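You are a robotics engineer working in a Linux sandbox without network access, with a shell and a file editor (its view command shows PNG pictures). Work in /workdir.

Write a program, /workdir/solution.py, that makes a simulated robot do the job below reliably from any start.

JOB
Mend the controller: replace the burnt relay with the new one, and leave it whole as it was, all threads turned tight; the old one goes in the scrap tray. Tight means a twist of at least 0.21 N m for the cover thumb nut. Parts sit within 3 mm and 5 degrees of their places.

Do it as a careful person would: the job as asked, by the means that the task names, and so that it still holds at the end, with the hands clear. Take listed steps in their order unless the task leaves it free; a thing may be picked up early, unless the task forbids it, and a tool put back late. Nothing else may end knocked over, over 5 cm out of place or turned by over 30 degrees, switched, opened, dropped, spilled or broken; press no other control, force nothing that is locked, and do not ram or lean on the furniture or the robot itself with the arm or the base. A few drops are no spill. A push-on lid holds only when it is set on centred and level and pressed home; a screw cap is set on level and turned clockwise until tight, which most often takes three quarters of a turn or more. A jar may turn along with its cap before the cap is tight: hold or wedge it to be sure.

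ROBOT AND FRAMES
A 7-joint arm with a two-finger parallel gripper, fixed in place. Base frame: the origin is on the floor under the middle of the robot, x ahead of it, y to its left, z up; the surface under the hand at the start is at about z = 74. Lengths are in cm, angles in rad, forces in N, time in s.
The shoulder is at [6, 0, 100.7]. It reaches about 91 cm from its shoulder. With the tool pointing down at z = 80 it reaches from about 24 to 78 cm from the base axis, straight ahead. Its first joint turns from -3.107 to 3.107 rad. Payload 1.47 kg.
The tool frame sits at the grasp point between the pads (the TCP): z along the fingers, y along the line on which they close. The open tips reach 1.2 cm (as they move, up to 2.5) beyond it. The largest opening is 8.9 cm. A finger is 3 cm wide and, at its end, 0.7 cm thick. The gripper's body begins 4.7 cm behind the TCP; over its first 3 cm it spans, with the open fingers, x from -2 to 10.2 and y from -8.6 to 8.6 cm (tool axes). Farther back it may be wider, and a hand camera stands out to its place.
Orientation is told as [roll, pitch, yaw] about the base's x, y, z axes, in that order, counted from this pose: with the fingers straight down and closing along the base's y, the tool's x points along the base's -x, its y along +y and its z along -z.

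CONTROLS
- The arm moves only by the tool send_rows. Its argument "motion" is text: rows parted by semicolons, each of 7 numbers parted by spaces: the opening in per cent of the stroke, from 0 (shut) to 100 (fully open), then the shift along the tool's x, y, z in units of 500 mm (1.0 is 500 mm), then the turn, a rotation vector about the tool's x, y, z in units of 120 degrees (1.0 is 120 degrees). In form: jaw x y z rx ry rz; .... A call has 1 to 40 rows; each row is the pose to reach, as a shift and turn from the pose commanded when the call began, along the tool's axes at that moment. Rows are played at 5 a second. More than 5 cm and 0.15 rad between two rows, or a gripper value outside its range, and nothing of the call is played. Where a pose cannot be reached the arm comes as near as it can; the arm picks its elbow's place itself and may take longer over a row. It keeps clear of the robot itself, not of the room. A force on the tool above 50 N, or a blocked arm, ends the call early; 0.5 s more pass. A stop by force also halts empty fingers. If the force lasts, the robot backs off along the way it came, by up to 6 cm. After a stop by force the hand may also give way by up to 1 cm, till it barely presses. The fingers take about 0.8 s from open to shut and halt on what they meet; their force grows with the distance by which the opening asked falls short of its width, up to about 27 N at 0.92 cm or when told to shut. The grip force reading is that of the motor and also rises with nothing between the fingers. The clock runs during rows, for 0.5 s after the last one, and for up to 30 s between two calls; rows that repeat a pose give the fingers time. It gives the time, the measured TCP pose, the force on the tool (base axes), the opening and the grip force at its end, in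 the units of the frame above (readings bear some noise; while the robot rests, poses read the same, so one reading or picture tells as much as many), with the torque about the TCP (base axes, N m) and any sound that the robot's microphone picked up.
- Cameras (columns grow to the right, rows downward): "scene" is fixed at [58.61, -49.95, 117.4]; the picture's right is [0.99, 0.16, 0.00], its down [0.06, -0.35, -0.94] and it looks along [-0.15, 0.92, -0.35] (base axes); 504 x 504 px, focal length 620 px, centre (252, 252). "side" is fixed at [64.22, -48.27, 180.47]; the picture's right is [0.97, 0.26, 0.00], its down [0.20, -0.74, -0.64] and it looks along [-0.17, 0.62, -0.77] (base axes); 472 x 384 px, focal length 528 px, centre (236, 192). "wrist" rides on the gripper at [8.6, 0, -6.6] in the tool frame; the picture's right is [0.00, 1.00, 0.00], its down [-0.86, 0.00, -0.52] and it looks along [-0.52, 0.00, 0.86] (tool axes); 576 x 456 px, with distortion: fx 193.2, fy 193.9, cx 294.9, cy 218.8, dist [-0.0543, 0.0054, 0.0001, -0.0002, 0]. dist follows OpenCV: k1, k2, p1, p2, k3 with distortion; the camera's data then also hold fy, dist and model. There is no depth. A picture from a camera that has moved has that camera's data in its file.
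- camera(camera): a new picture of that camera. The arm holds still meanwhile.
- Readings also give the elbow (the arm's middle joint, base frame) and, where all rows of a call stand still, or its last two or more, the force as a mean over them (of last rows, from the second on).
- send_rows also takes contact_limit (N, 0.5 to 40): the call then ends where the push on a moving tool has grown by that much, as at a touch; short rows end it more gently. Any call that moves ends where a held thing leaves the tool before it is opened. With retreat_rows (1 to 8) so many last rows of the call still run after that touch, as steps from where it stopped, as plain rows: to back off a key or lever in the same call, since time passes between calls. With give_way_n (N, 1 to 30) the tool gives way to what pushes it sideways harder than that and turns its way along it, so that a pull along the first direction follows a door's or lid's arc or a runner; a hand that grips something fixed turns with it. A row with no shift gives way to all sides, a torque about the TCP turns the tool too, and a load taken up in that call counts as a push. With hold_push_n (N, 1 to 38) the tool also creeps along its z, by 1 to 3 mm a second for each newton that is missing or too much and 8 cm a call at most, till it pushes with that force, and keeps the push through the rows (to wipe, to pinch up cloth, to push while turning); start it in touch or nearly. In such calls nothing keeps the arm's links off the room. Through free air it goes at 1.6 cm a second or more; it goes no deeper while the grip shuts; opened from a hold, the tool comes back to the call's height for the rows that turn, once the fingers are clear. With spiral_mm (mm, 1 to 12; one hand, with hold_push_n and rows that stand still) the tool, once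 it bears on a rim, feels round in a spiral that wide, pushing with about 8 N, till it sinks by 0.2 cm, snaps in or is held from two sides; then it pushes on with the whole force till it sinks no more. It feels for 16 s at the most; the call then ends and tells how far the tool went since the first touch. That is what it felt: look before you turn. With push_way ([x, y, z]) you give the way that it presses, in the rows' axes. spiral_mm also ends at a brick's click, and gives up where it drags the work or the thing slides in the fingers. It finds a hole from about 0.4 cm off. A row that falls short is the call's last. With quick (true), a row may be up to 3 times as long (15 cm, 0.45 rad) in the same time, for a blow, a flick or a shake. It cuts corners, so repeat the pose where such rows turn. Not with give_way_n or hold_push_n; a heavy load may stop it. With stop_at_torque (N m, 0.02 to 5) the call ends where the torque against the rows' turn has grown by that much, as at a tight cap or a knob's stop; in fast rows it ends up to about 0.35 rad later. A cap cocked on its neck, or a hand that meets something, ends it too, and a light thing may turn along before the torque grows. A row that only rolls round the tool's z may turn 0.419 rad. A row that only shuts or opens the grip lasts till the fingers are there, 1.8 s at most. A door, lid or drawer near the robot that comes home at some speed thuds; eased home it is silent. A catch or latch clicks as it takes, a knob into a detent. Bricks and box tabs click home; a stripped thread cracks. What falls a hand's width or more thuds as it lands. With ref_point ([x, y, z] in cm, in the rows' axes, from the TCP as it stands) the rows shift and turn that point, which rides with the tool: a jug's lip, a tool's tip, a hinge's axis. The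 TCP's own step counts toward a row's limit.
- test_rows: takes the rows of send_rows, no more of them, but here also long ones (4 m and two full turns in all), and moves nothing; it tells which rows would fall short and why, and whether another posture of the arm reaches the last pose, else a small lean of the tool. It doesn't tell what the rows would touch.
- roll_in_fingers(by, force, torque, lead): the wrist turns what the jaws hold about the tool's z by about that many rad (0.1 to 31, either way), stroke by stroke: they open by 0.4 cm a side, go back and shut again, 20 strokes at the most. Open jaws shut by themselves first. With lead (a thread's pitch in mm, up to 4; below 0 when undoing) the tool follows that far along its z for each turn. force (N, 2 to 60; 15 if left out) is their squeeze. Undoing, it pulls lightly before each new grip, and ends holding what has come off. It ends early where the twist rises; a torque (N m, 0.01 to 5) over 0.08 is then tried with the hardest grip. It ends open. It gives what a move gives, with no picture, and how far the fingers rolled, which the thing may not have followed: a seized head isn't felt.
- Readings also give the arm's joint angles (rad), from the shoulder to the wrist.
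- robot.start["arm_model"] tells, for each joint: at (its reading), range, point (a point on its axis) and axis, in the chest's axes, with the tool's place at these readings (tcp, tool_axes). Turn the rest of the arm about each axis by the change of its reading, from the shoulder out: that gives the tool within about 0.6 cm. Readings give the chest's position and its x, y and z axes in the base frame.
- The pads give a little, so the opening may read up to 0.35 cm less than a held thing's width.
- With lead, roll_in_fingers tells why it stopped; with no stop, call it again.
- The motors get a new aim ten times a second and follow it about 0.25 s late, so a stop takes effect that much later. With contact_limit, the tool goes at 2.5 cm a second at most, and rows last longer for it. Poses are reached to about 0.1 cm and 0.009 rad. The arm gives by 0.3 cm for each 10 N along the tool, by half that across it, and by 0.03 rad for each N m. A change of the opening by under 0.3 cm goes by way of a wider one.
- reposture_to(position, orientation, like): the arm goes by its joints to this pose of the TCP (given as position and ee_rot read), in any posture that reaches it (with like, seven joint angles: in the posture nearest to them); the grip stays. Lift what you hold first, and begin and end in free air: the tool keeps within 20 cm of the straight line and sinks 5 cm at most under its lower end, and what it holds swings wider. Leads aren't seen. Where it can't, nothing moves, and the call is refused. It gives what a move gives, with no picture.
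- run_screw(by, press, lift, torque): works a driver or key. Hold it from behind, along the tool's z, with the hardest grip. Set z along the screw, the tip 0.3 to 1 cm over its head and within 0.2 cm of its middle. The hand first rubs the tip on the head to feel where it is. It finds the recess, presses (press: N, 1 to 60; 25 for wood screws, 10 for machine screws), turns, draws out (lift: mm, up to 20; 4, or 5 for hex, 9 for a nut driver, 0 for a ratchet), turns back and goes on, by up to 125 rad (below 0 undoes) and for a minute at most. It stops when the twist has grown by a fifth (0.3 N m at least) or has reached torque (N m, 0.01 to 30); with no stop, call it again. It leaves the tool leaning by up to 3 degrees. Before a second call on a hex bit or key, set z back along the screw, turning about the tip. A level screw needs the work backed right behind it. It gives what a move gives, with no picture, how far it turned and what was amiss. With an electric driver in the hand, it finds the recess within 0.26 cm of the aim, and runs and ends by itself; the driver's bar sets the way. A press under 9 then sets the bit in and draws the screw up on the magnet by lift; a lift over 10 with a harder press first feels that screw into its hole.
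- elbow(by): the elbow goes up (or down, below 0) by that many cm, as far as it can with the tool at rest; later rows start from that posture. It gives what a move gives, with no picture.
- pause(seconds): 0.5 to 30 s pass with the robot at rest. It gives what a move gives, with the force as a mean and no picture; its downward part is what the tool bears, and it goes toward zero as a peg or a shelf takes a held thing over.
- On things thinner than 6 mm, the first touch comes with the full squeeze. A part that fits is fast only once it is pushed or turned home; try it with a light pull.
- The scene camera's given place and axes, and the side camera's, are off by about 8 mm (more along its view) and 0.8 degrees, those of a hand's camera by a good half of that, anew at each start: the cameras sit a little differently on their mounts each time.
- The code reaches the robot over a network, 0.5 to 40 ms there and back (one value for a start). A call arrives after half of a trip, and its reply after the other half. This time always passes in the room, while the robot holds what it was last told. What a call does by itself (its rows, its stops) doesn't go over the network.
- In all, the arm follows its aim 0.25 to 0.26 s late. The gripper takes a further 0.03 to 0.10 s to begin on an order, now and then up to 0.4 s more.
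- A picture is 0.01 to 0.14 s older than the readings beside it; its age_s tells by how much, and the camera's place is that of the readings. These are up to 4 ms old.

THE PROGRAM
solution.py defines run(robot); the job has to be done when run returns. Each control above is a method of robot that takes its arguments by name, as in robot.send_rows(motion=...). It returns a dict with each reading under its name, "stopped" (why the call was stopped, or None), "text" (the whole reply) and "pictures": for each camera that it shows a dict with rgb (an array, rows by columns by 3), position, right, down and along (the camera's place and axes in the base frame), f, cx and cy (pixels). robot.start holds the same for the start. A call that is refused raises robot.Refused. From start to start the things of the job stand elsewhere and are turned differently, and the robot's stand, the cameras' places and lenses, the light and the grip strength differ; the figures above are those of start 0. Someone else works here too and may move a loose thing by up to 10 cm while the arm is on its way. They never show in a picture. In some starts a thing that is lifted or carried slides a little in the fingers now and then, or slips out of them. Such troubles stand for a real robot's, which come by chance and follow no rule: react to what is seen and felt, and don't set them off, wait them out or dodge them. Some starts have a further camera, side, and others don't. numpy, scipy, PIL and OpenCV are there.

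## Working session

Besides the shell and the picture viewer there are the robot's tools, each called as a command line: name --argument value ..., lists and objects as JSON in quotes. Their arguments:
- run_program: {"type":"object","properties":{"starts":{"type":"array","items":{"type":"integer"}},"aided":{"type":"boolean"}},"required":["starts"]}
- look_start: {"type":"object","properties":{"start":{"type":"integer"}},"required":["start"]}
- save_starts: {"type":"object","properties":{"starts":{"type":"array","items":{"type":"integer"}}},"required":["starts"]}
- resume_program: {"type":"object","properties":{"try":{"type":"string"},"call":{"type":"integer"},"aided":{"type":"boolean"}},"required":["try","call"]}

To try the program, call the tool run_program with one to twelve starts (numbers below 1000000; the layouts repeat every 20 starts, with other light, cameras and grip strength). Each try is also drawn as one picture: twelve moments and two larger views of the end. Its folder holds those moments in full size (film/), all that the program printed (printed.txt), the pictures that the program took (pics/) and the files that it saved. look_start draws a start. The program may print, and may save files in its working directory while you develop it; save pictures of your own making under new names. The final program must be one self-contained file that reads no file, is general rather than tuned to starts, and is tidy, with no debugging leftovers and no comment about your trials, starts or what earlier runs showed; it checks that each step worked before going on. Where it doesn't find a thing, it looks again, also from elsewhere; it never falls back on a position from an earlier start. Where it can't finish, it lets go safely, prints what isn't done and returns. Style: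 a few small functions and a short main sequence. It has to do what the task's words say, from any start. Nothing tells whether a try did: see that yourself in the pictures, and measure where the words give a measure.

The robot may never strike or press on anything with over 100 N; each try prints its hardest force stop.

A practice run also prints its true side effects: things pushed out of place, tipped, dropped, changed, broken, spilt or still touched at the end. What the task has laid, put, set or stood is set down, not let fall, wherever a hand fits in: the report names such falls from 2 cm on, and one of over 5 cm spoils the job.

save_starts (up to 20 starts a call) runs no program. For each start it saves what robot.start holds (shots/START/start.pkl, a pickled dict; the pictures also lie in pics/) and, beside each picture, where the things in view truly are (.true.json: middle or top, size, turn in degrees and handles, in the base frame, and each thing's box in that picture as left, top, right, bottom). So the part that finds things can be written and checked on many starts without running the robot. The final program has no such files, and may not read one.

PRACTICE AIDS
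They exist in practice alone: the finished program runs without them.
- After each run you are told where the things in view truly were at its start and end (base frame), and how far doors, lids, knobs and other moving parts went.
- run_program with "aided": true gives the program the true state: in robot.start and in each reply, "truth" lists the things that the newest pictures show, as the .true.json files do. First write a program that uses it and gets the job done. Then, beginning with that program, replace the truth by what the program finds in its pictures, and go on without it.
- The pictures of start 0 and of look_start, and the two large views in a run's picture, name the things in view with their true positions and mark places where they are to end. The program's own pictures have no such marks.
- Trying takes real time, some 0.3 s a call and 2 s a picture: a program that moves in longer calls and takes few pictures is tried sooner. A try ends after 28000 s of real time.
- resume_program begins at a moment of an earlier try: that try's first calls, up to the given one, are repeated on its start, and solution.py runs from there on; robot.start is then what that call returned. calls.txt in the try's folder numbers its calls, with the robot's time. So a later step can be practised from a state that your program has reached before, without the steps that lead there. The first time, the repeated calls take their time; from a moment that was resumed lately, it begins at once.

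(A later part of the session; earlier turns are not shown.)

View /tmp/m.png

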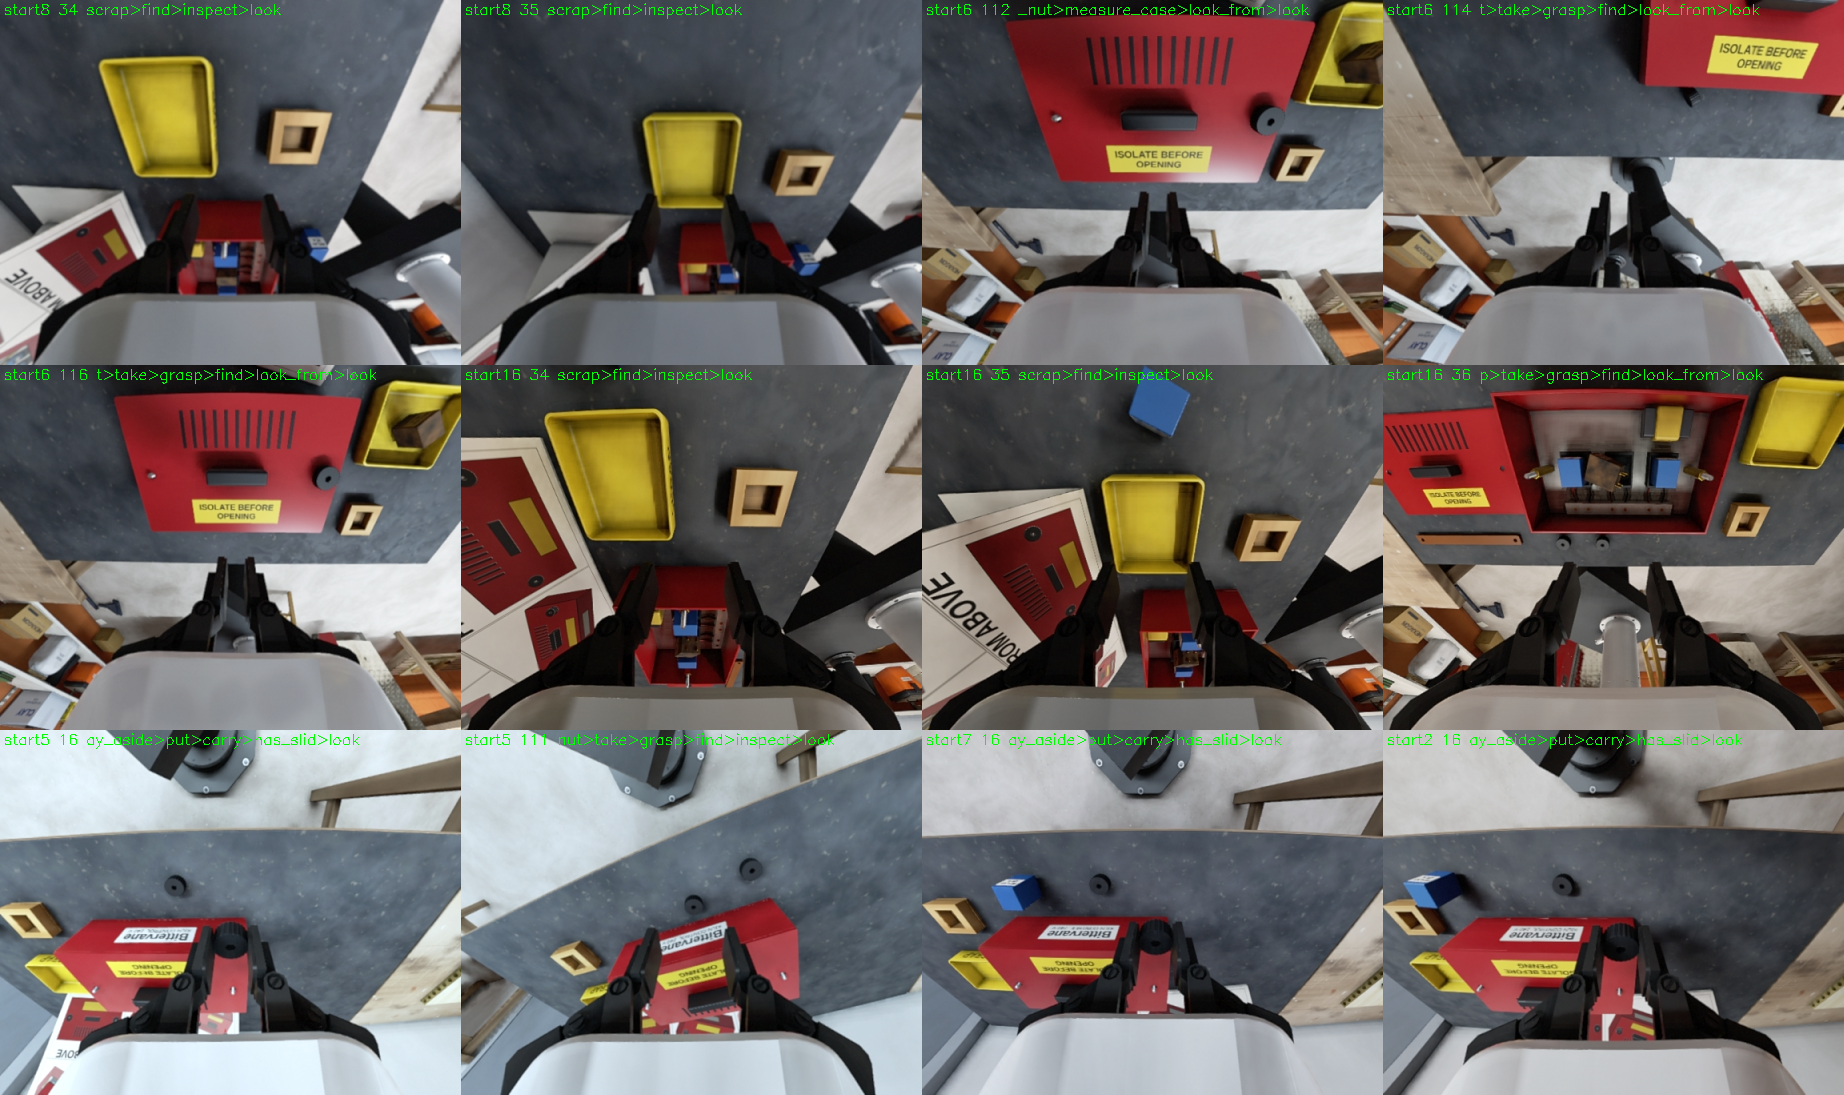

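```bash
cd /workdir; wc dev/*.py; sed -n 1,330p dev/main.py
```

```text
    19     96    837 dev/e1.py
     7     31    264 dev/e2.py
    26    150   1261 dev/e3.py
    16    123    983 dev/e4.py
    41    332   2179 dev/e5.py
   103    960   6652 dev/e6.py
    27    224   1845 dev/e7.py
     5     12    210 dev/ed.py
    14     63    920 dev/inhand.py
    16     54    851 dev/lg.py
    62    467   3567 dev/lib0.py
    62    475   3714 dev/lib1.py
    77    644   4928 dev/lib2.py
   921   5860  45915 dev/main.py
   880   5542  42808 dev/main_v1.py
    12     44    691 dev/mont.py
     9     27    343 dev/show.py
     9     27    525 dev/t1.py
    30     99   1466 dev/t2.py
    14     31    733 dev/t3.py
    38    176   2910 dev/t4.py
    14     68   1149 dev/t5.py
    14     60    798 dev/u1.py
    38    160   1894 dev/u2.py
    35    126   2404 dev/u3.py
    27     81   1394 dev/u4.py
    12     49    748 dev/u5.py
    30     85   1962 dev/u6.py
     5     16    329 dev/u7.py
   229   1568  11751 dev/v1.py
    22     58   1403 dev/vis.py
    76    608   5180 dev/wrap.py
  2890  18316 152614 total
"""Mends the kiln controller: opens it, swaps the burnt relay for the new one and closes it again.

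Lengths are in cm and angles in rad; poses are 4 x 4 matrices. A part's own frame has its origin under
its middle, x along its long side and z up. Parts are found by fitting their outlines to pictures.
"""
import itertools
from dataclasses import dataclass, replace

import cv2
import numpy as np
from numpy.linalg import inv, norm
from scipy.spatial.transform import Rotation


class Retry(Exception):
    """A step went wrong in a way that another attempt may put right."""


# ---------------------------------------------------------------- geometry

def pose(x=0., y=0., z=0., rx=0., ry=0., rz=0.):
    T = np.eye(4)
    T[:3, :3], T[:3, 3] = Rotation.from_rotvec([rx, ry, rz]).as_matrix(), [x, y, z]
    return T


def numbers(T):
    """The shift and the rotation vector of a pose."""
    return np.r_[T[:3, 3], Rotation.from_matrix(T[:3, :3]).as_rotvec()]


def moved(T, points):
    return np.asarray(points, float) @ T[:3, :3].T + T[:3, 3]


def turned(T, by):
    """The pose turned on the spot; the turn is told in the base's axes."""
    return pose(*T[:3, 3]) @ by @ pose(*-T[:3, 3]) @ T


def heading(T):
    return np.arctan2(-T[0, 1], T[1, 1])


def wrap(angle):
    return (angle + np.pi) % (2 * np.pi) - np.pi


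def box(xs, ys, zs):
    return np.array(list(itertools.product(xs, ys, zs)), float)


def disc(radius, z):
    return np.array([[radius * np.cos(a), radius * np.sin(a), z] for a in np.arange(16) * np.pi / 8])


def behind(block, eye, points):
    """Which points a block, given by its corners, hides from the eye."""
    t = (np.array([block.min(0) + .02, block.max(0) - .02])[:, None] - eye) / (points - eye + 1e-9)
    enter, leave = t.min(0).max(1), t.max(0).min(1)
    return (enter < leave) & (enter < 1) & (leave > 0)


def gaps(block, points):
    """How far points are from a block."""
    return norm(np.maximum(block.min(0) - points, points - block.max(0)).clip(0), axis=1)


# ---------------------------------------------------------------- the parts and the hand

@dataclass(eq=False)
class Part:
    name: str
    patches: list               # (corners, colour) of convex patches; the search starts from the first
    solid: np.ndarray           # the block that is gripped, and that hides what is behind it
    hues: tuple = None          # of the first patch; none for a dark hole
    rests: tuple = (np.eye(4),)  # the ways in which it can lie
    turns: int = 1              # how many headings to try; 0 for a round part
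    lit: bool = False           # its upper face stands out as pale
    good: float = .6            # the score from which a fit is believed

    @property
    def corners(self):
        return np.concatenate([self.solid] + [corners for corners, _ in self.patches])

    def apart(self, A, B):
        """The farthest that a point of the part is from itself in the two poses."""
        points = self.corners if self.turns else self.solid * [0, 0, 1]
        return norm(moved(A, points) - moved(B, points), axis=1).max()


QUARTER = np.pi / 2
RED, UNRED, YELLOW, BLUE = (1, -1, 0), (-1, 1, 0), (0, 1, -1), (-1, 0, 1)
ORANGE, UNORANGE, BROWN, PALE, DARK = (.2, 1.2, -1.2), (-1, 0, .6), (.7, -1.4, 0), (0, 1, 0), (0, -1, 0)
TABLE = 74.                                     # roughly; the survey measures it
RIM, LID, STUD_TOP = 7.4, 7.7, 8.4              # heights over the table
STUD_X, SLOT_XS, RELAY_Z, BAR_Z = 10.8, (-6.2, 0, 6.2), 1.3, 6.3


def cover_patches(bottom, top):
    slots = [(box([x - .2, x + .2], [3, 6.6], [top]), UNRED) for x in np.arange(-5, 6) * 1.2]
    return [(box([-6, 6], [-6.5, -3.1], [top]), YELLOW), (box([-13, 13], [-8, 8], [bottom, top]), RED)] + slots


HANDLE, SHELL = box([-3.5, 3.5], [-.8, .8], [.3, 2.7]), box([-13, 13], [-8, 8], [0, RIM])
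BODY, STRIP = box([-1.37, 1.37], [-1.67, 1.67], [.83, 4.97]), box([-11.9, 11.9], [-1.1, 1.1], [0, .8])
LABELS = [(box([-1.3, 1.3], [y], [2.7, 4.6]), PALE) for y in (-1.67, 1.67)]
PINS = [(box([x - .28, x + .28], [y], [0, .8]), YELLOW) for x in (-.7, .7) for y in (-.85, .85)]
HOLES = [(disc(.43, .8) + [x, 0, 0], UNORANGE) for x in (-STUD_X, STUD_X)]
LIES = (pose(), pose(rx=QUARTER), pose(ry=QUARTER), pose(rx=np.pi))
TUB = np.r_[box([-5.6, 5.6], [-4.6, 4.6], [0]), box([-5.9, 5.9], [-4.9, 4.9], [3])]

CONTROLLER = Part('controller', cover_patches(0, LID), HANDLE + [0, 0, RIM], (45, 70), turns=2)
ROUGHLY = replace(CONTROLLER, good=.45)
CASE = Part('case', [(SHELL, RED)], SHELL * .01)
SHUT_CASE = Part('case', [(SHELL * [1, 1, LID / RIM], RED)], SHELL * .01)
COVER = Part('cover', cover_patches(0, .3), HANDLE, (45, 70), turns=2)
BAR = Part('keeper bar', [(STRIP, ORANGE)] + HOLES, STRIP, (12, 38), good=.55)
RELAY = Part('new relay', [(BODY, BLUE)] + LABELS + PINS, BODY, (200, 245), LIES, 8, lit=True, good=.55)
BURNT = Part('burnt relay', [(BODY, BROWN)] + PINS, BODY, (3, 36), LIES[:3], 8, good=.55)
TRAY = Part('scrap tray', [(TUB, YELLOW)], TUB * .01, (45, 70), turns=8)
STUD = Part('stud', [(disc(.21, 0), (0, 0, 1))], disc(.1, -1), turns=0)
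NUT = Part('nut', [(disc(.34, 1.4), DARK), (disc(1.32, 1.4), PALE)], box([-1.4, 1.4], [-1.4, 1.4], [0, 1.4]), turns=0, good=.5)
NUTS = {side: replace(NUT, name=f'{word} thumb nut') for side, word in ((1, 'right'), (-1, 'left'))}

WALLS = [box([-13, 13], [y], [0, RIM]) for y in (-8, 8)] + [box([x], [-8, 8], [0, RIM]) for x in (-13, 13)]
BACKDROP = [box([-32, 32], [11.5 + .4 * z, 40], [0, z + 5]) for z in range(0, 25, 5)]  # kept free for the leaflet
PARKING = {NUTS[1]: (-3, -14), NUTS[-1]: (-11, -14), COVER: (-30, 0), BAR: (-32, -13.5), RELAY: (7, -15), BURNT: (7, -15)}
LOOKOUTS = [(-27, 3), (0, -8), (26, 3), (0, 3), (36, -8), (-36, -8), (16, -8), (-16, -8)]

DOWN = pose(ry=np.pi)           # the tool pointing down
TIP = 2.47                      # from the tool's origin to the fingertips
LENS = pose(8.6, 0, -6.6, ry=-.543) @ pose(rz=QUARTER)
STROKE, PITCH = 2.5, .1         # how far the wrist turns each way on a nut, and the thread's pitch
LEAN = .96                      # of the hand that takes a lying relay to stand it up
FLAT, LOOSE = np.array([2, 2, 0, 0, 0, .5]), np.array([2, 2, 1, .1, .1, .5])


def hand_points(opening):
    """Points all over the hand, in the tool's frame."""
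    half = opening / 2
    fingers = [box([-1.5, 0, 1.5], [-y, y], [z]) for y, z in ((half + .7, TIP), (half + 1.1, .5), (half + 2.5, -1.5), (half + 4, -4))]
    return np.concatenate(fingers + [box(np.linspace(-2, 10, 9), np.linspace(-4.5, 4.5, 7), [-4.7, -8]),
                                     box([-4.5, 0, 4.5], [-4.5, 0, 4.5], [-10, -14, -18, -22])])


# ---------------------------------------------------------------- seeing

class View:
    """A picture with its camera. With an opening it is the hand's camera, and the hand is masked."""

    def __init__(self, picture, opening=None, mount=np.eye(4), balance=1.):
        self.given = np.eye(4)
        self.given[:3] = np.transpose([picture[key] for key in ('right', 'down', 'along', 'position')])
        self.pose = self.given @ mount
        self.focal, self.centre = np.array([picture['f'], picture.get('fy', picture['f'])]), np.array([picture['cx'], picture['cy']])
        self.dist = np.array(picture.get('dist', np.zeros(5)), float)
        self.rgb = cv2.GaussianBlur(np.float32(picture['rgb'] * balance), (0, 0), .6)
        self.clear = np.pad(np.ones(np.subtract(self.rgb.shape[:2], 6), np.uint8), 3)
        if opening is not None:
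            self.mask_hand(opening / 2)

    def mask_hand(self, half):
        self.clear[int(self.centre[1] + .76 * self.focal[1]):] = 0
        tip = TIP + .15 - .06 * half ** 2
        finger = np.r_[box([-1.6, 1.6], [half + .25, half + 1], [tip]), box([-1.6, 1.6], [half + .25, half + 1.6], [tip - 4])]
        link = np.r_[box([-2, 2], [half + .6, half + 2.8], [tip - 4]), box([-2, 2], [2, half + 4.5], [-5])]
        for corners, side in itertools.product((finger, link), (1, -1)):
            uv = self.pixels(corners * [1, side, 1], self.given @ inv(LENS))
            cv2.fillConvexPoly(self.clear, cv2.convexHull(np.int32(uv.round())), 0)

    def rays(self, points, T):
        q = moved(inv(self.pose) @ T, points)
        return q[:, :2] / np.maximum(q[:, 2:], .05)

    def pixels(self, points, T):
        xy = self.rays(points, T)
        r = np.minimum((xy ** 2).sum(1, keepdims=True), 5)
        k1, k2, p1, p2, k3 = self.dist
        bent = xy * (1 + k1 * r + k2 * r ** 2 + k3 * r ** 3 + 2 * xy @ [[p2], [p1]]) + r * [p2, p1]
        return bent * self.focal + self.centre

    def on_level(self, uv, z):
        """Where the rays through these pixels meet the height z."""
        xy = cv2.undistortPoints(((uv - self.centre) / self.focal)[:, None], np.eye(3), self.dist)[:, 0]
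        rays = np.c_[xy, np.ones(len(xy))] @ self.pose[:3, :3].T
        return self.pose[:3, 3] + rays * (z - self.pose[2, 3]) / np.minimum(rays[:, 2:], -1e-3)

    def colours(self, points, T):
        """The colours at these points of the frame T, and which of the points are in sight."""
        uv = self.pixels(points, T)[None]
        return sample(self.rgb, uv)[0], sample(self.clear, uv)[0] > 0

    def blobs(self, hues):
        """The borders of the patches of these hues, or of the small dark spots."""
        if hues:
            hue, saturation, value = cv2.split(cv2.cvtColor(self.rgb, cv2.COLOR_RGB2HSV))
            mask = (hue > hues[0]) & (hue < hues[1]) & (saturation > .3) & (saturation * value > 12)
            mask = cv2.morphologyEx(np.uint8(mask), cv2.MORPH_OPEN, np.ones((2, 2)))
        else:
            mask = self.rgb.max(2) < .6 * cv2.morphologyEx(self.rgb.min(2), cv2.MORPH_CLOSE, np.ones((17, 17)))
        borders, _ = cv2.findContours(np.uint8(mask) & self.clear, cv2.RETR_LIST, cv2.CHAIN_APPROX_NONE)
        return [border[:, 0] for border in borders if len(border) > (24 if hues else 3)]

    def outline(self, part, T):
        """The points of the patches' outlines that are in sight, their pixels, inward normals and colours."""
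        top = part.solid[np.argsort(moved(T, part.solid)[:, 2])[4:]]
        points, sides, inks = [], [], []
        for corners, ink in part.patches + [(top, PALE)] * part.lit:
            flat = np.float32(self.rays(corners, T) * self.focal)
            ring = cv2.convexHull(flat, returnPoints=False)[:, 0]
            if points and cv2.contourArea(flat[ring]) < .7 * cv2.arcLength(flat[ring], True):
                continue
            side = corners[np.roll(ring, -1)] - corners[ring]
            count = np.ceil(12 * norm(side, axis=1) / (norm(side, axis=1).sum() + .01) ** .5 + 1e-6).astype(int)
            which = np.repeat(np.arange(len(ring)), count)
            share = (np.arange(len(which)) - (count.cumsum() - count)[which] + .5) / count[which]
            points.append(corners[ring][which] + share[:, None] * side[which])
            sides.append(side[which])
            inks += [ink] * len(which)
        points = np.concatenate(points)
        uv = self.pixels(points, T)
        along = self.pixels(points + 1e-3 * np.concatenate(sides), T) - uv
        normals = along[:, ::-1] * [-1, 1] / (norm(along, axis=1, keepdims=True) + 1e-12)
        seen = (sample(self.clear, uv[None])[0] > 0) & ~behind(part.solid, moved(inv(T), self.pose[:3, 3]), points)
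        return points[seen], uv[seen], normals[seen], np.float32(inks)[seen]

    def edges(self, uv, normals, inks, reach):
        """How many pixels along each normal the colour sets in, and how clearly, from 0 to 1."""
        steps = np.arange(-reach - 2, reach + 2.1, .5)
        line = sample(self.rgb, uv[:, None] + steps[:, None] * normals[:, None])
        rise, toned = (((v[:, 4:] - v[:, :-4]) * inks[:, None]).sum(2).clip(0) for v in (line, 16 * np.sqrt(line + 4)))
        steps, inner = steps[2:-2], toned[:, 1:-1]
        peaks = inner * (inner >= toned[:, :-2]) * (inner > toned[:, 2:])
        best = (np.sqrt(peaks) * np.exp(-(steps[1:-1] / reach) ** 2)).argmax(1)
        near = rise ** 3 * (abs(steps - steps[best + 1, None]) < 1.6) + 1e-9
        return near @ steps / near.sum(1), (peaks[np.arange(len(uv)), best] / 15).clip(0, 1)


def sample(image, uv):
    return cv2.remap(image, np.float32(uv.clip(-9, 9999)), None, cv2.INTER_LINEAR)


def fit(part, guess, views, slack, reach, rounds=6, axes=np.eye(4), lens_slack=np.zeros(6)):
    """Draws the part's outline onto the edges in the views; gives its pose, a score and a correction of the lens.

    The slack tells how far the pose may be off along and about the axes; the reach, how far off edges are sought.
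    """
    frame = pose(*guess[:3, 3] - axes[:3, 3]) @ axes
    sigma, p = np.r_[slack, lens_slack], np.zeros(12)
    free = np.flatnonzero(sigma)
    nudges, prior = 1e-4 * np.eye(12)[free], sigma[free] ** -2.

    def placed(p, view=None):
        T = frame @ pose(*p[:6]) @ inv(frame) @ guess
        return view.pose @ inv(view.pose @ pose(*p[6:])) @ T if view and lens_slack.any() else T

    for k in range(rounds):
        rows = []
        for view in views:
            points, uv, normals, inks = view.outline(part, placed(p, view))
            if len(points) < 8:
                return guess, 0., np.eye(4)
            pixels = max(2, round(reach * .6 ** k * view.focal[0] / norm(guess[:3, 3] - view.pose[:3, 3])))
            slopes = [((view.pixels(points, placed(p + nudge, view)) - uv) * normals).sum(1) / 1e-4 for nudge in nudges]
            rows.append([*view.edges(uv, normals, inks, pixels), *slopes])
        gap, weight, *slopes = np.hstack(rows)
        J, step = np.transpose(slopes), np.zeros(len(free))
        for width in (pixels, pixels / 2, pixels / 4):
            w = weight / (1 + ((gap - J @ step) / width) ** 2) ** 2
            step = np.linalg.solve(J.T * w @ J + np.diag(prior), J.T * w @ gap - prior * p[free])
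        p[free] += step
    return placed(p), np.mean(weight * np.exp(-(gap - J @ step) ** 2 / 2)), pose(*p[6:])


def refine(part, guess, views, slack=LOOSE, reach=.8, axes=np.eye(4)):
    """Fits the large patches first and then all; gives the pose and its score."""
    large = replace(part, patches=part.patches[:2]) if len(part.patches) > 9 else part
    T = fit(large, guess, views, slack, reach, axes=axes)[0]
    return fit(part, T, views, slack, .2, 2, axes)[:2]


def guesses(part, view, level):
    """Poses in which the part, resting at this height, would account for a blob of its colour."""
    mark = part.patches[0][0]
    for blob, rest in itertools.product(view.blobs(part.hues), part.rests):
        rest = pose(z=level - moved(rest, part.corners)[:, 2].min()) @ rest
        middle = moved(rest, mark.mean(0))
        (x, y), sides, angle = cv2.minAreaRect(np.float32(view.on_level(blob, middle[2])[:, :2]))
        if .4 < max(sides) / np.ptp(mark, axis=0).max() < 1.9:
            for turn in np.linspace(0, 360, max(1, part.turns), endpoint=False):
                yield pose(x, y, rz=np.radians(angle + 90 * (sides[1] > sides[0]) + turn)) @ pose(*-middle[:2]) @ rest


def detect(part, views, levels, allowed=lambda T: True, known=()):
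    """The best pose of the part in these views, or None. It is taken to lie flat unless it clearly does not."""
    reach = min(2, .3 * np.ptp(part.corners, axis=0).max())
    starts = filter(allowed, (T for level in levels for T in guesses(part, views[-1], level)))
    rough = sorted((fit(part, T, views, FLAT, reach, 4)[:2] for T in starts), key=lambda found: -found[1])
    found = [(None, part.good)]
    for start, (slack, malus) in itertools.product([T for T, _ in rough[:6]] + list(known), ((FLAT, 0), (LOOSE, .08))):
        T, score = refine(part, start, views, slack, reach)
        found += [(T, score - malus)] * bool(allowed(T))
    return max(found, key=lambda found: found[1])[0]


def resting(part, T, place):
    """The part laid flat on the face that is lowest at T, over this place, turned in eight ways."""
    axis = T[:3, abs(T[2, :3]).argmax()]
    T = pose(0, 0, 0, *Rotation.align_vectors([0, 0, 1], axis * np.sign(axis[2]))[0].as_rotvec()) @ T
    T = pose(*-moved(T, part.solid.mean(0))[:2], -moved(T, part.corners)[:, 2].min()) @ T
    return [place @ pose(rz=k * QUARTER / 2 - heading(T)) @ T for k in range(8)]


# ---------------------------------------------------------------- moving

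class Arm:
    def __init__(self, robot):
        self.robot, self.holding = robot, 0     # the width of what is held
        self.note(robot.start)
        self.opening = self.width

    def note(self, reply):
        self.tool = pose(*reply['position'], *Rotation.from_euler('xyz', reply['ee_rot']).as_rotvec()) @ DOWN
        self.width, self.joints, self.text = reply['gripper_width'], reply['joint angles'], reply['text']
        self.wrist = self.joints[6]
        if self.holding and (self.width < self.holding - .45 or 'left the tool' in self.text):
            self.holding = 0
            raise Retry('it slipped out of the fingers')
        return reply['stopped']
```

```bash
cd /workdir; sed -n 330,640p dev/main.py
```

```text
        return reply['stopped']

    def motion(self, rows):
        """The text for rows of six numbers, each relative to the pose at which they begin."""
        scale = np.repeat([50, np.radians(120)], 3)
        return '; '.join(' '.join(f'{x:.6f}' for x in [min(100, self.opening / .089), *row / scale]) for row in np.array(rows))

    def play(self, rows, **guard):
        """Plays rows; tells whether the guard ended them."""
        stopped = self.note(self.robot.send_rows(motion=self.motion(rows), **guard))
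        if stopped and not guard:
            raise Retry(stopped)
        return bool(stopped)

    def fingers(self, opening):
        self.opening, self.holding = opening, 0
        self.play(np.zeros((2, 6)))

    def turn_to(self, target):
        """The turn about the vertical that keeps the wrist off its stops, and the wrist's angle after it."""
        swing = wrap(np.arctan2(target[1, 3], target[0, 3]) - np.arctan2(self.tool[1, 3], self.tool[0, 3]))
        wrist = wrap(self.wrist + swing - heading(target) + heading(self.tool))
        return self.wrist + swing - wrist, wrist

    def path(self, target, step, angle=.14):
        turn = self.turn_to(target)[0]
        start, lean = self.tool, numbers(inv(turned(self.tool, pose(rz=turn))) @ target)[3:]
        shift = target[:3, 3] - start[:3, 3]
        count = int(max(norm(shift) / step, (abs(turn) + norm(lean)) / angle)) + 1
        return [pose(*f * shift) @ turned(start, pose(rz=f * turn)) @ pose(0, 0, 0, *f * lean) for f in np.linspace(0, 1, count + 1)]

    def move(self, target, step=3., **guard):
        """Goes straight towards the target and comes to rest; tells whether the guard ended the move."""
        path = self.path(target, step)
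        for k in range(0, len(path) - 1, 20):
            rows = [numbers(inv(path[k]) @ T) for T in path[k + 1:k + 21]]
            stopped = self.play(rows + rows[-1:] * 2 * (k + 21 >= len(path)), **guard)
            if stopped or 'out of reach' in self.text:
                break
        return stopped

    def rise(self, by, step=3., **guard):
        return self.move(pose(z=by) @ self.tool, step, **guard)

    def reaches(self, target):
        rows = [numbers(inv(self.tool) @ T) for T in self.path(target, 30, 1)[1:]]
        return abs(self.turn_to(target)[1]) < 2.8 and 'every row is in reach' in self.robot.test_rows(motion=self.motion(rows))['text']

    def settle(self, target, lever=0.):
        """Creeps onto the target till a point that far from the tool is well within a millimetre."""
        for _ in range(6):
            error = numbers(inv(self.tool) @ target)
            if norm(error[:3]) > 2 or norm(error[3:]) > .1:
                raise Retry('the hand does not get there')
            if norm(error[:2]) + lever * abs(error[5]) < .06 + .002 * lever and norm(error[3:5]) < .012:
                return
            self.play([.7 * error] * 3)

    def roll(self, wrist, pitch=0., rate=.41, **guard):
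        """Turns the wrist to this angle, clockwise from above as it grows, following a thread of this pitch."""
        angles = np.linspace(0, wrist - self.wrist, int(abs(wrist - self.wrist) / rate) + 2)[1:]
        return self.play([[0, 0, pitch * a / (2 * np.pi), 0, 0, a] for a in angles], **guard)

    def regrip(self, wrist):
        """Lets go of a nut on its thread, turns the hand to this angle and grips again."""
        self.fingers(3.7)
        self.roll(wrist)
        self.fingers(0)

    def comes_off(self):
        """Pulls lightly at what is in the fingers; if it holds, the hand goes back."""
        height = self.tool[2, 3]
        if self.rise(.8, .2, contact_limit=4):
            self.rise(height - self.tool[2, 3])
            return False
        return True


# ---------------------------------------------------------------- the bench: where things are, and handling them

class Bench:
    def __init__(self, robot):
        self.robot, self.arm = robot, Arm(robot)
        self.mount, self.balance = np.eye(4), 1.    # corrections of the hand camera's place and colours
        self.case, self.slot = pose(z=TABLE), None  # the controller's pose, and the burnt relay's x in it
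        self.where, self.fitted = {}, set()         # the parts' poses, and the parts that are in their seats
        self.clutter = None                         # the points of the table that are not bare
        self.part, self.held = None, None           # the part taken last, and its pose in the tool's frame
        self.blocked = 0                            # how many grips have been found blocked

    def at(self, *place, **turn):
        """A pose told in the frame of the controller's case."""
        return self.case @ pose(*place, **turn)

    def others(self, part):
        return [(T, other.corners) for other, T in self.where.items() if other is not part]

    def picture(self):
        return self.robot.camera(camera='wrist')['pictures']['wrist']

    def look(self):
        return View(self.picture(), self.arm.width, self.mount, self.balance)

    def look_from(self, x, y, z=21, facing=-QUARTER):
        """A picture with the camera over this place of the case's frame and the tool at this height."""
        self.travel(self.at(x, y, z, rz=facing) @ DOWN @ pose(-LENS[0, 3]))
        return self.look()

    def travel(self, target):
        """Up, across, and down as far towards the target as is clear of everything on the table."""
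        arm, points = self.arm, hand_points(self.arm.width)
        if arm.holding:
            points = np.r_[points, moved(self.held, self.part.corners)]
        tops = [moved(T, corners)[:, 2].max() for T, corners in self.others(arm.holding and self.part)]
        safe = max(tops + [self.case[2, 3] + STUD_TOP]) + 1.2 - min((points @ T[2, :3]).min() for T in (arm.tool, target))
        if arm.tool[2, 3] < safe - .4:
            arm.rise(safe - arm.tool[2, 3], 2)
        arm.move(pose(z=max(0, safe - target[2, 3])) @ target, 2.5 if arm.holding else 4)

    def unwind(self):
        """Brings the elbow up, and the arm back to its plain posture if it has twisted itself."""
        self.arm.note(self.robot.elbow(by=20))
        if abs(self.arm.joints[2]) + abs(self.arm.joints[4]) > 1.2:
            self.arm.rise(self.case[2, 3] + 33 - self.arm.tool[2, 3])
            x, y, z = self.at(0, -10, 33)[:3, 3]
            like = [np.arctan2(y, x), 0, 0, 2, 0, 2, 0]
            self.arm.note(self.robot.reposture_to(position=[x, y, z], orientation=[0, 0, wrap(like[0] + np.pi)], like=like))

    def crowding(self, tool, opening, part):
        """How much the hand would crowd other things in this pose, or have the case in its sight line."""
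        hand, eye = moved(tool, hand_points(opening)), moved(inv(self.case) @ tool, LENS[:3, 3])
        blocks = [(self.case, block) for block in WALLS + BACKDROP] + self.others(part)
        hidden = behind(SHELL, eye, moved(inv(self.case) @ tool, [[0, 0, TIP]]))[0]
        return hidden + sum(max(0, 1.5 - gaps(block, moved(inv(T), hand)).min()) ** 2 for T, block in blocks)

    def choose(self, options, part, skip=0):
        """Of options (tool pose, width, cost), the one in reach that leaves the hand the most room."""
        def cost(option):
            tool, width, extra = option[:3]
            outwards = max(0, tool[:2, 2] @ tool[:2, 3] / norm(tool[:2, 3]))    # would straighten the wrist
            return self.crowding(tool, width + 1.6, part) + extra + 2 * outwards + .03 * np.abs(self.arm.turn_to(tool)).sum()
        usable = list(itertools.islice((o for o in sorted(options, key=cost) if self.arm.reaches(o[0])), skip + 1))
        if not usable:
            raise Retry(f'the {part.name} is out of reach')
        return usable[-1]

    def grips(self, part, T, lean=0.):
        """The options for taking a part that lies at T; a leaning hand leans towards the part's top end."""
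        size, up = np.ptp(part.solid, axis=0), abs(T[2, :3]).argmax() if part.rests[1:] else 2
        z = -T[:3, up] * np.sign(T[2, up])
        for across, sign in itertools.product({0, 1, 2} - {up}, (1, -1)):
            grip = T @ pose(*part.solid.mean(0))
            grip[:3, :3] = np.transpose([np.cross(sign * T[:3, across], z), sign * T[:3, across], z])
            grip = grip @ pose(1.5 * (part is BAR), 0, min(2.4, size[up] - .17) - size[up] / 2 - TIP)
            if size[across] < 3.6 and not lean:
                for spin in [0] if part.turns else [-np.pi / 6, 0, np.pi / 6]:
                    yield grip @ pose(rz=spin), size[across], .4 * (across != 1 and part.turns > 0)
            elif size[across] < 3.6 and grip[:3, 0] @ T[:3, 2] < .5:
                yield pose(z=self.case[2, 3] + 3 - grip[2, 3]) @ grip @ pose(-1.8, ry=lean), size[across], 0

    def plausible(self, part, T, view):
        """Whether the part could be there and in sight, and not be mistaken for another thing."""
        middle = moved(inv(self.case) @ T, part.solid.mean(0))
        x, y, z = middle
        over_case = gaps(SHELL[:, :2], middle[None, :2])[0] < (12 if part in (COVER, BAR) else 1)
        if not (abs(x) < 55 and -23 < y < (20 if part is TRAY or abs(x) > 32 else 11.5) and -1 < z < (12 if over_case else 4.5)):
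            return False
        if not part.turns:
            twins = [self.where[nut] for nut in NUTS.values() if nut is not part]
            return (z > RIM) == over_case and all(NUT.apart(T, twin) > 2 for twin in twins)
        if over_case and part in (RELAY, BURNT):
            return self.slot is not None and all(norm([x - slot, y]) > 2.5 for slot in SLOT_XS if slot != self.slot)
        return over_case or not behind(SHELL, moved(inv(self.case), view.pose[:3, 3]), middle[None])[0]

    def spot(self, part, views, known=()):
        """The part's pose in these views: on the table for choice, else in or on the case."""
        for heights in [[0], [1, 4, 7]] if part.turns else [[0, LID]]:
            T = detect(part, views, self.case[2, 3] + np.array(heights), lambda T: self.plausible(part, T, views[-1]), known)
            if T is not None:
                return T

    def inspect(self, part):
        """Two pictures of the part from close by: one from its side, then one from over its grip."""
        grip, width, _ = self.choose(self.grips(part, self.where[part]), part, self.blocked % 3)
        hover = pose(*grip[:2, 3], grip[2, 3] + 6, rz=heading(grip)) @ DOWN
        aside = max((hover @ pose(-5, y) for y in (7, -7)), key=lambda S: norm((S - self.at(y=20))[:2, 3]))
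        self.arm.opening, views = max(width + 1.6, 5), []
        for place in (aside, hover):
            self.travel(place)
            views.append(self.look())
        return views

    def measure_case(self):
        """Measures the case's pose anew; the parts that are fitted go with it."""
        shape, before = SHUT_CASE if COVER in self.fitted else CASE, self.case
        views = [self.look_from(-6, 0, 17, 0), self.look_from(0, 3, 17)]
        for spread in ([0], [-8, -4, 0, 4, 8]):
            fits = [refine(shape, self.at(*shift), views, FLAT, 2.5) for shift in box(spread, spread, [0])]
            case, score = max(fits, key=lambda found: found[1])
            if score > shape.good:
                self.case = case
                self.where.update({part: case @ inv(before) @ self.where[part] for part in self.fitted})
                return views
        raise Retry('the case is not to be seen')

    def find(self, part):
        """Looks for the part where it was last, then from all over the bench, and measures it from close by."""
        if part in self.fitted:
            self.measure_case()
            return self.where[part]
        last = self.where.get(part)
        near = moved(inv(self.case), last[:3, 3])[:2] if last is not None else (26, 3)
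        lookouts = sorted(LOOKOUTS, key=lambda place: norm(np.subtract(place, near)))
        sightings = (self.spot(part, [self.look_from(x, y, 21, facing)]) for facing in (-QUARTER, 0) for x, y in lookouts)
        for T in itertools.chain([last] * (part is not self.part), sightings):
            for _ in range(3):
                if T is None:
                    break
                self.where[part] = T
                views = self.inspect(part)
                seen = self.spot(part, views, [T])
                if seen is not None and norm((seen - T)[:2, 3]) < 3:
                    self.where[part] = seen
                    return seen
                T = self.spot(part, [self.look()]) if seen is None else seen
        raise Retry(f'the {part.name} is not to be seen')

    def grasp(self, part, lean=0.):
        """Finds the part, puts the open fingers round it and shuts them."""
        arm, T = self.arm, self.find(part)
        grip, width, _ = self.choose(self.grips(part, T, lean), part, self.blocked % 3)
        arm.opening = width + 1.6
        self.travel(grip)
        arm.settle(pose(z=arm.tool[2, 3] - grip[2, 3]) @ grip)
        if arm.move(grip, .6, contact_limit=4):
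            if arm.tool[2, 3] > grip[2, 3] + .5:
                self.blocked += 1
                raise Retry(f'something is in the way of the {part.name}')
            grip = pose(z=arm.tool[2, 3] + .15 - grip[2, 3]) @ grip
            arm.rise(.15)
        arm.settle(grip, 10 * (part in (COVER, BAR)))
        if part not in self.fitted:
            seen, score = refine(part, T, [self.look()], FLAT * [1, 1, 0, 0, 0, .02], .4)
            if score < .6 * part.good or part.apart(seen, T) > .5:
                raise Retry(f'the {part.name} has moved')
        arm.fingers(0)
        if abs(arm.width - width) > .35:
            raise Retry(f'the fingers missed the {part.name}')
        self.held = inv(arm.tool) @ T
        self.held[1, 3] -= moved(self.held, part.solid.mean(0))[1]

    def lift(self, part):
        """Lifts the part that is in the fingers off its place."""
        self.arm.holding, self.part = self.arm.width, part
        self.fitted.discard(part)
        if self.arm.rise(2.5, .5, contact_limit=30):
            self.arm.fingers(self.arm.width + 1.6)
            raise Retry(f'the {part.name} is caught')

    def take(self, part, lean=0.):
        self.grasp(part, lean)
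        self.lift(part)

    def has_slid(self):
        """Looks how the part sits in the fingers, and tells whether that has changed."""
        part, tool, view = self.part, self.arm.tool, self.look()
        long, before = part in (COVER, BAR), tool @ self.held
        slack = np.array([1, .1, 1, .005, .2, .02])
        slides = [pose(x, 0, z, ry=tilt) for x in (0, -2.5, 2.5, -5, 5)[:1 + 4 * long] for z in (0, .7, 1.4) for tilt in (0, -.25, .25)]
        kept, score = refine(part, before, [view], slack * [.03, .3, .03, 1, .02, 1], .15, tool)
        slid, better = max((refine(part, tool @ slide @ self.held, [view], slack, 1.5 if long else .6, tool) for slide in slides), key=lambda f: f[1])
        self.scores = score, better
        if better > max(score + .15, part.good):
            kept = slid
        if long or part.apart(kept, before) > .25:
            self.held = inv(tool) @ kept
        return part.apart(kept, before) > .25

    def carry(self, targets):
        """Brings the held part over the handiest of these poses, and gives that pose."""
        target = self.choose([(T @ inv(self.held), self.arm.width, 0) for T in targets], self.part)[0] @ self.held
        for _ in range(3):
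            self.travel(target @ inv(self.held))
            if not self.has_slid():
                break
        return target

    def lower(self, target):
        """Lowers the held part onto the target till it touches."""
        arm, goal = self.arm, target @ inv(self.held)
        if not arm.move(pose(z=2.8) @ goal, .6, contact_limit=4):
            arm.settle(pose(z=2.8) @ goal, 10 * (self.part in (COVER, BAR)))
            arm.rise(goal[2, 3] - .8 - arm.tool[2, 3], .25, contact_limit=3.5)

    def height_over(self, target):
        return (self.arm.tool @ self.held - target)[2, 3]

    def put(self, targets, push=0):
        """Sets the held part down by touch; with a push, it feels for the way into its seat."""
        for _ in range(4):
            target = self.carry(targets)
            self.lower(target)
            if abs(self.height_over(target)) < .3 or not self.has_slid():
                if push and self.height_over(target) > .3:
                    self.arm.play(np.zeros((3, 6)), hold_push_n=push, spiral_mm=4)
                if self.height_over(target) < (.45 if push else 1.2) or 'snap' in self.arm.text:
                    self.where[self.part] = target
                    self.let_go()
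                    self.part = None
                    return
            self.arm.rise(3, .5)
```

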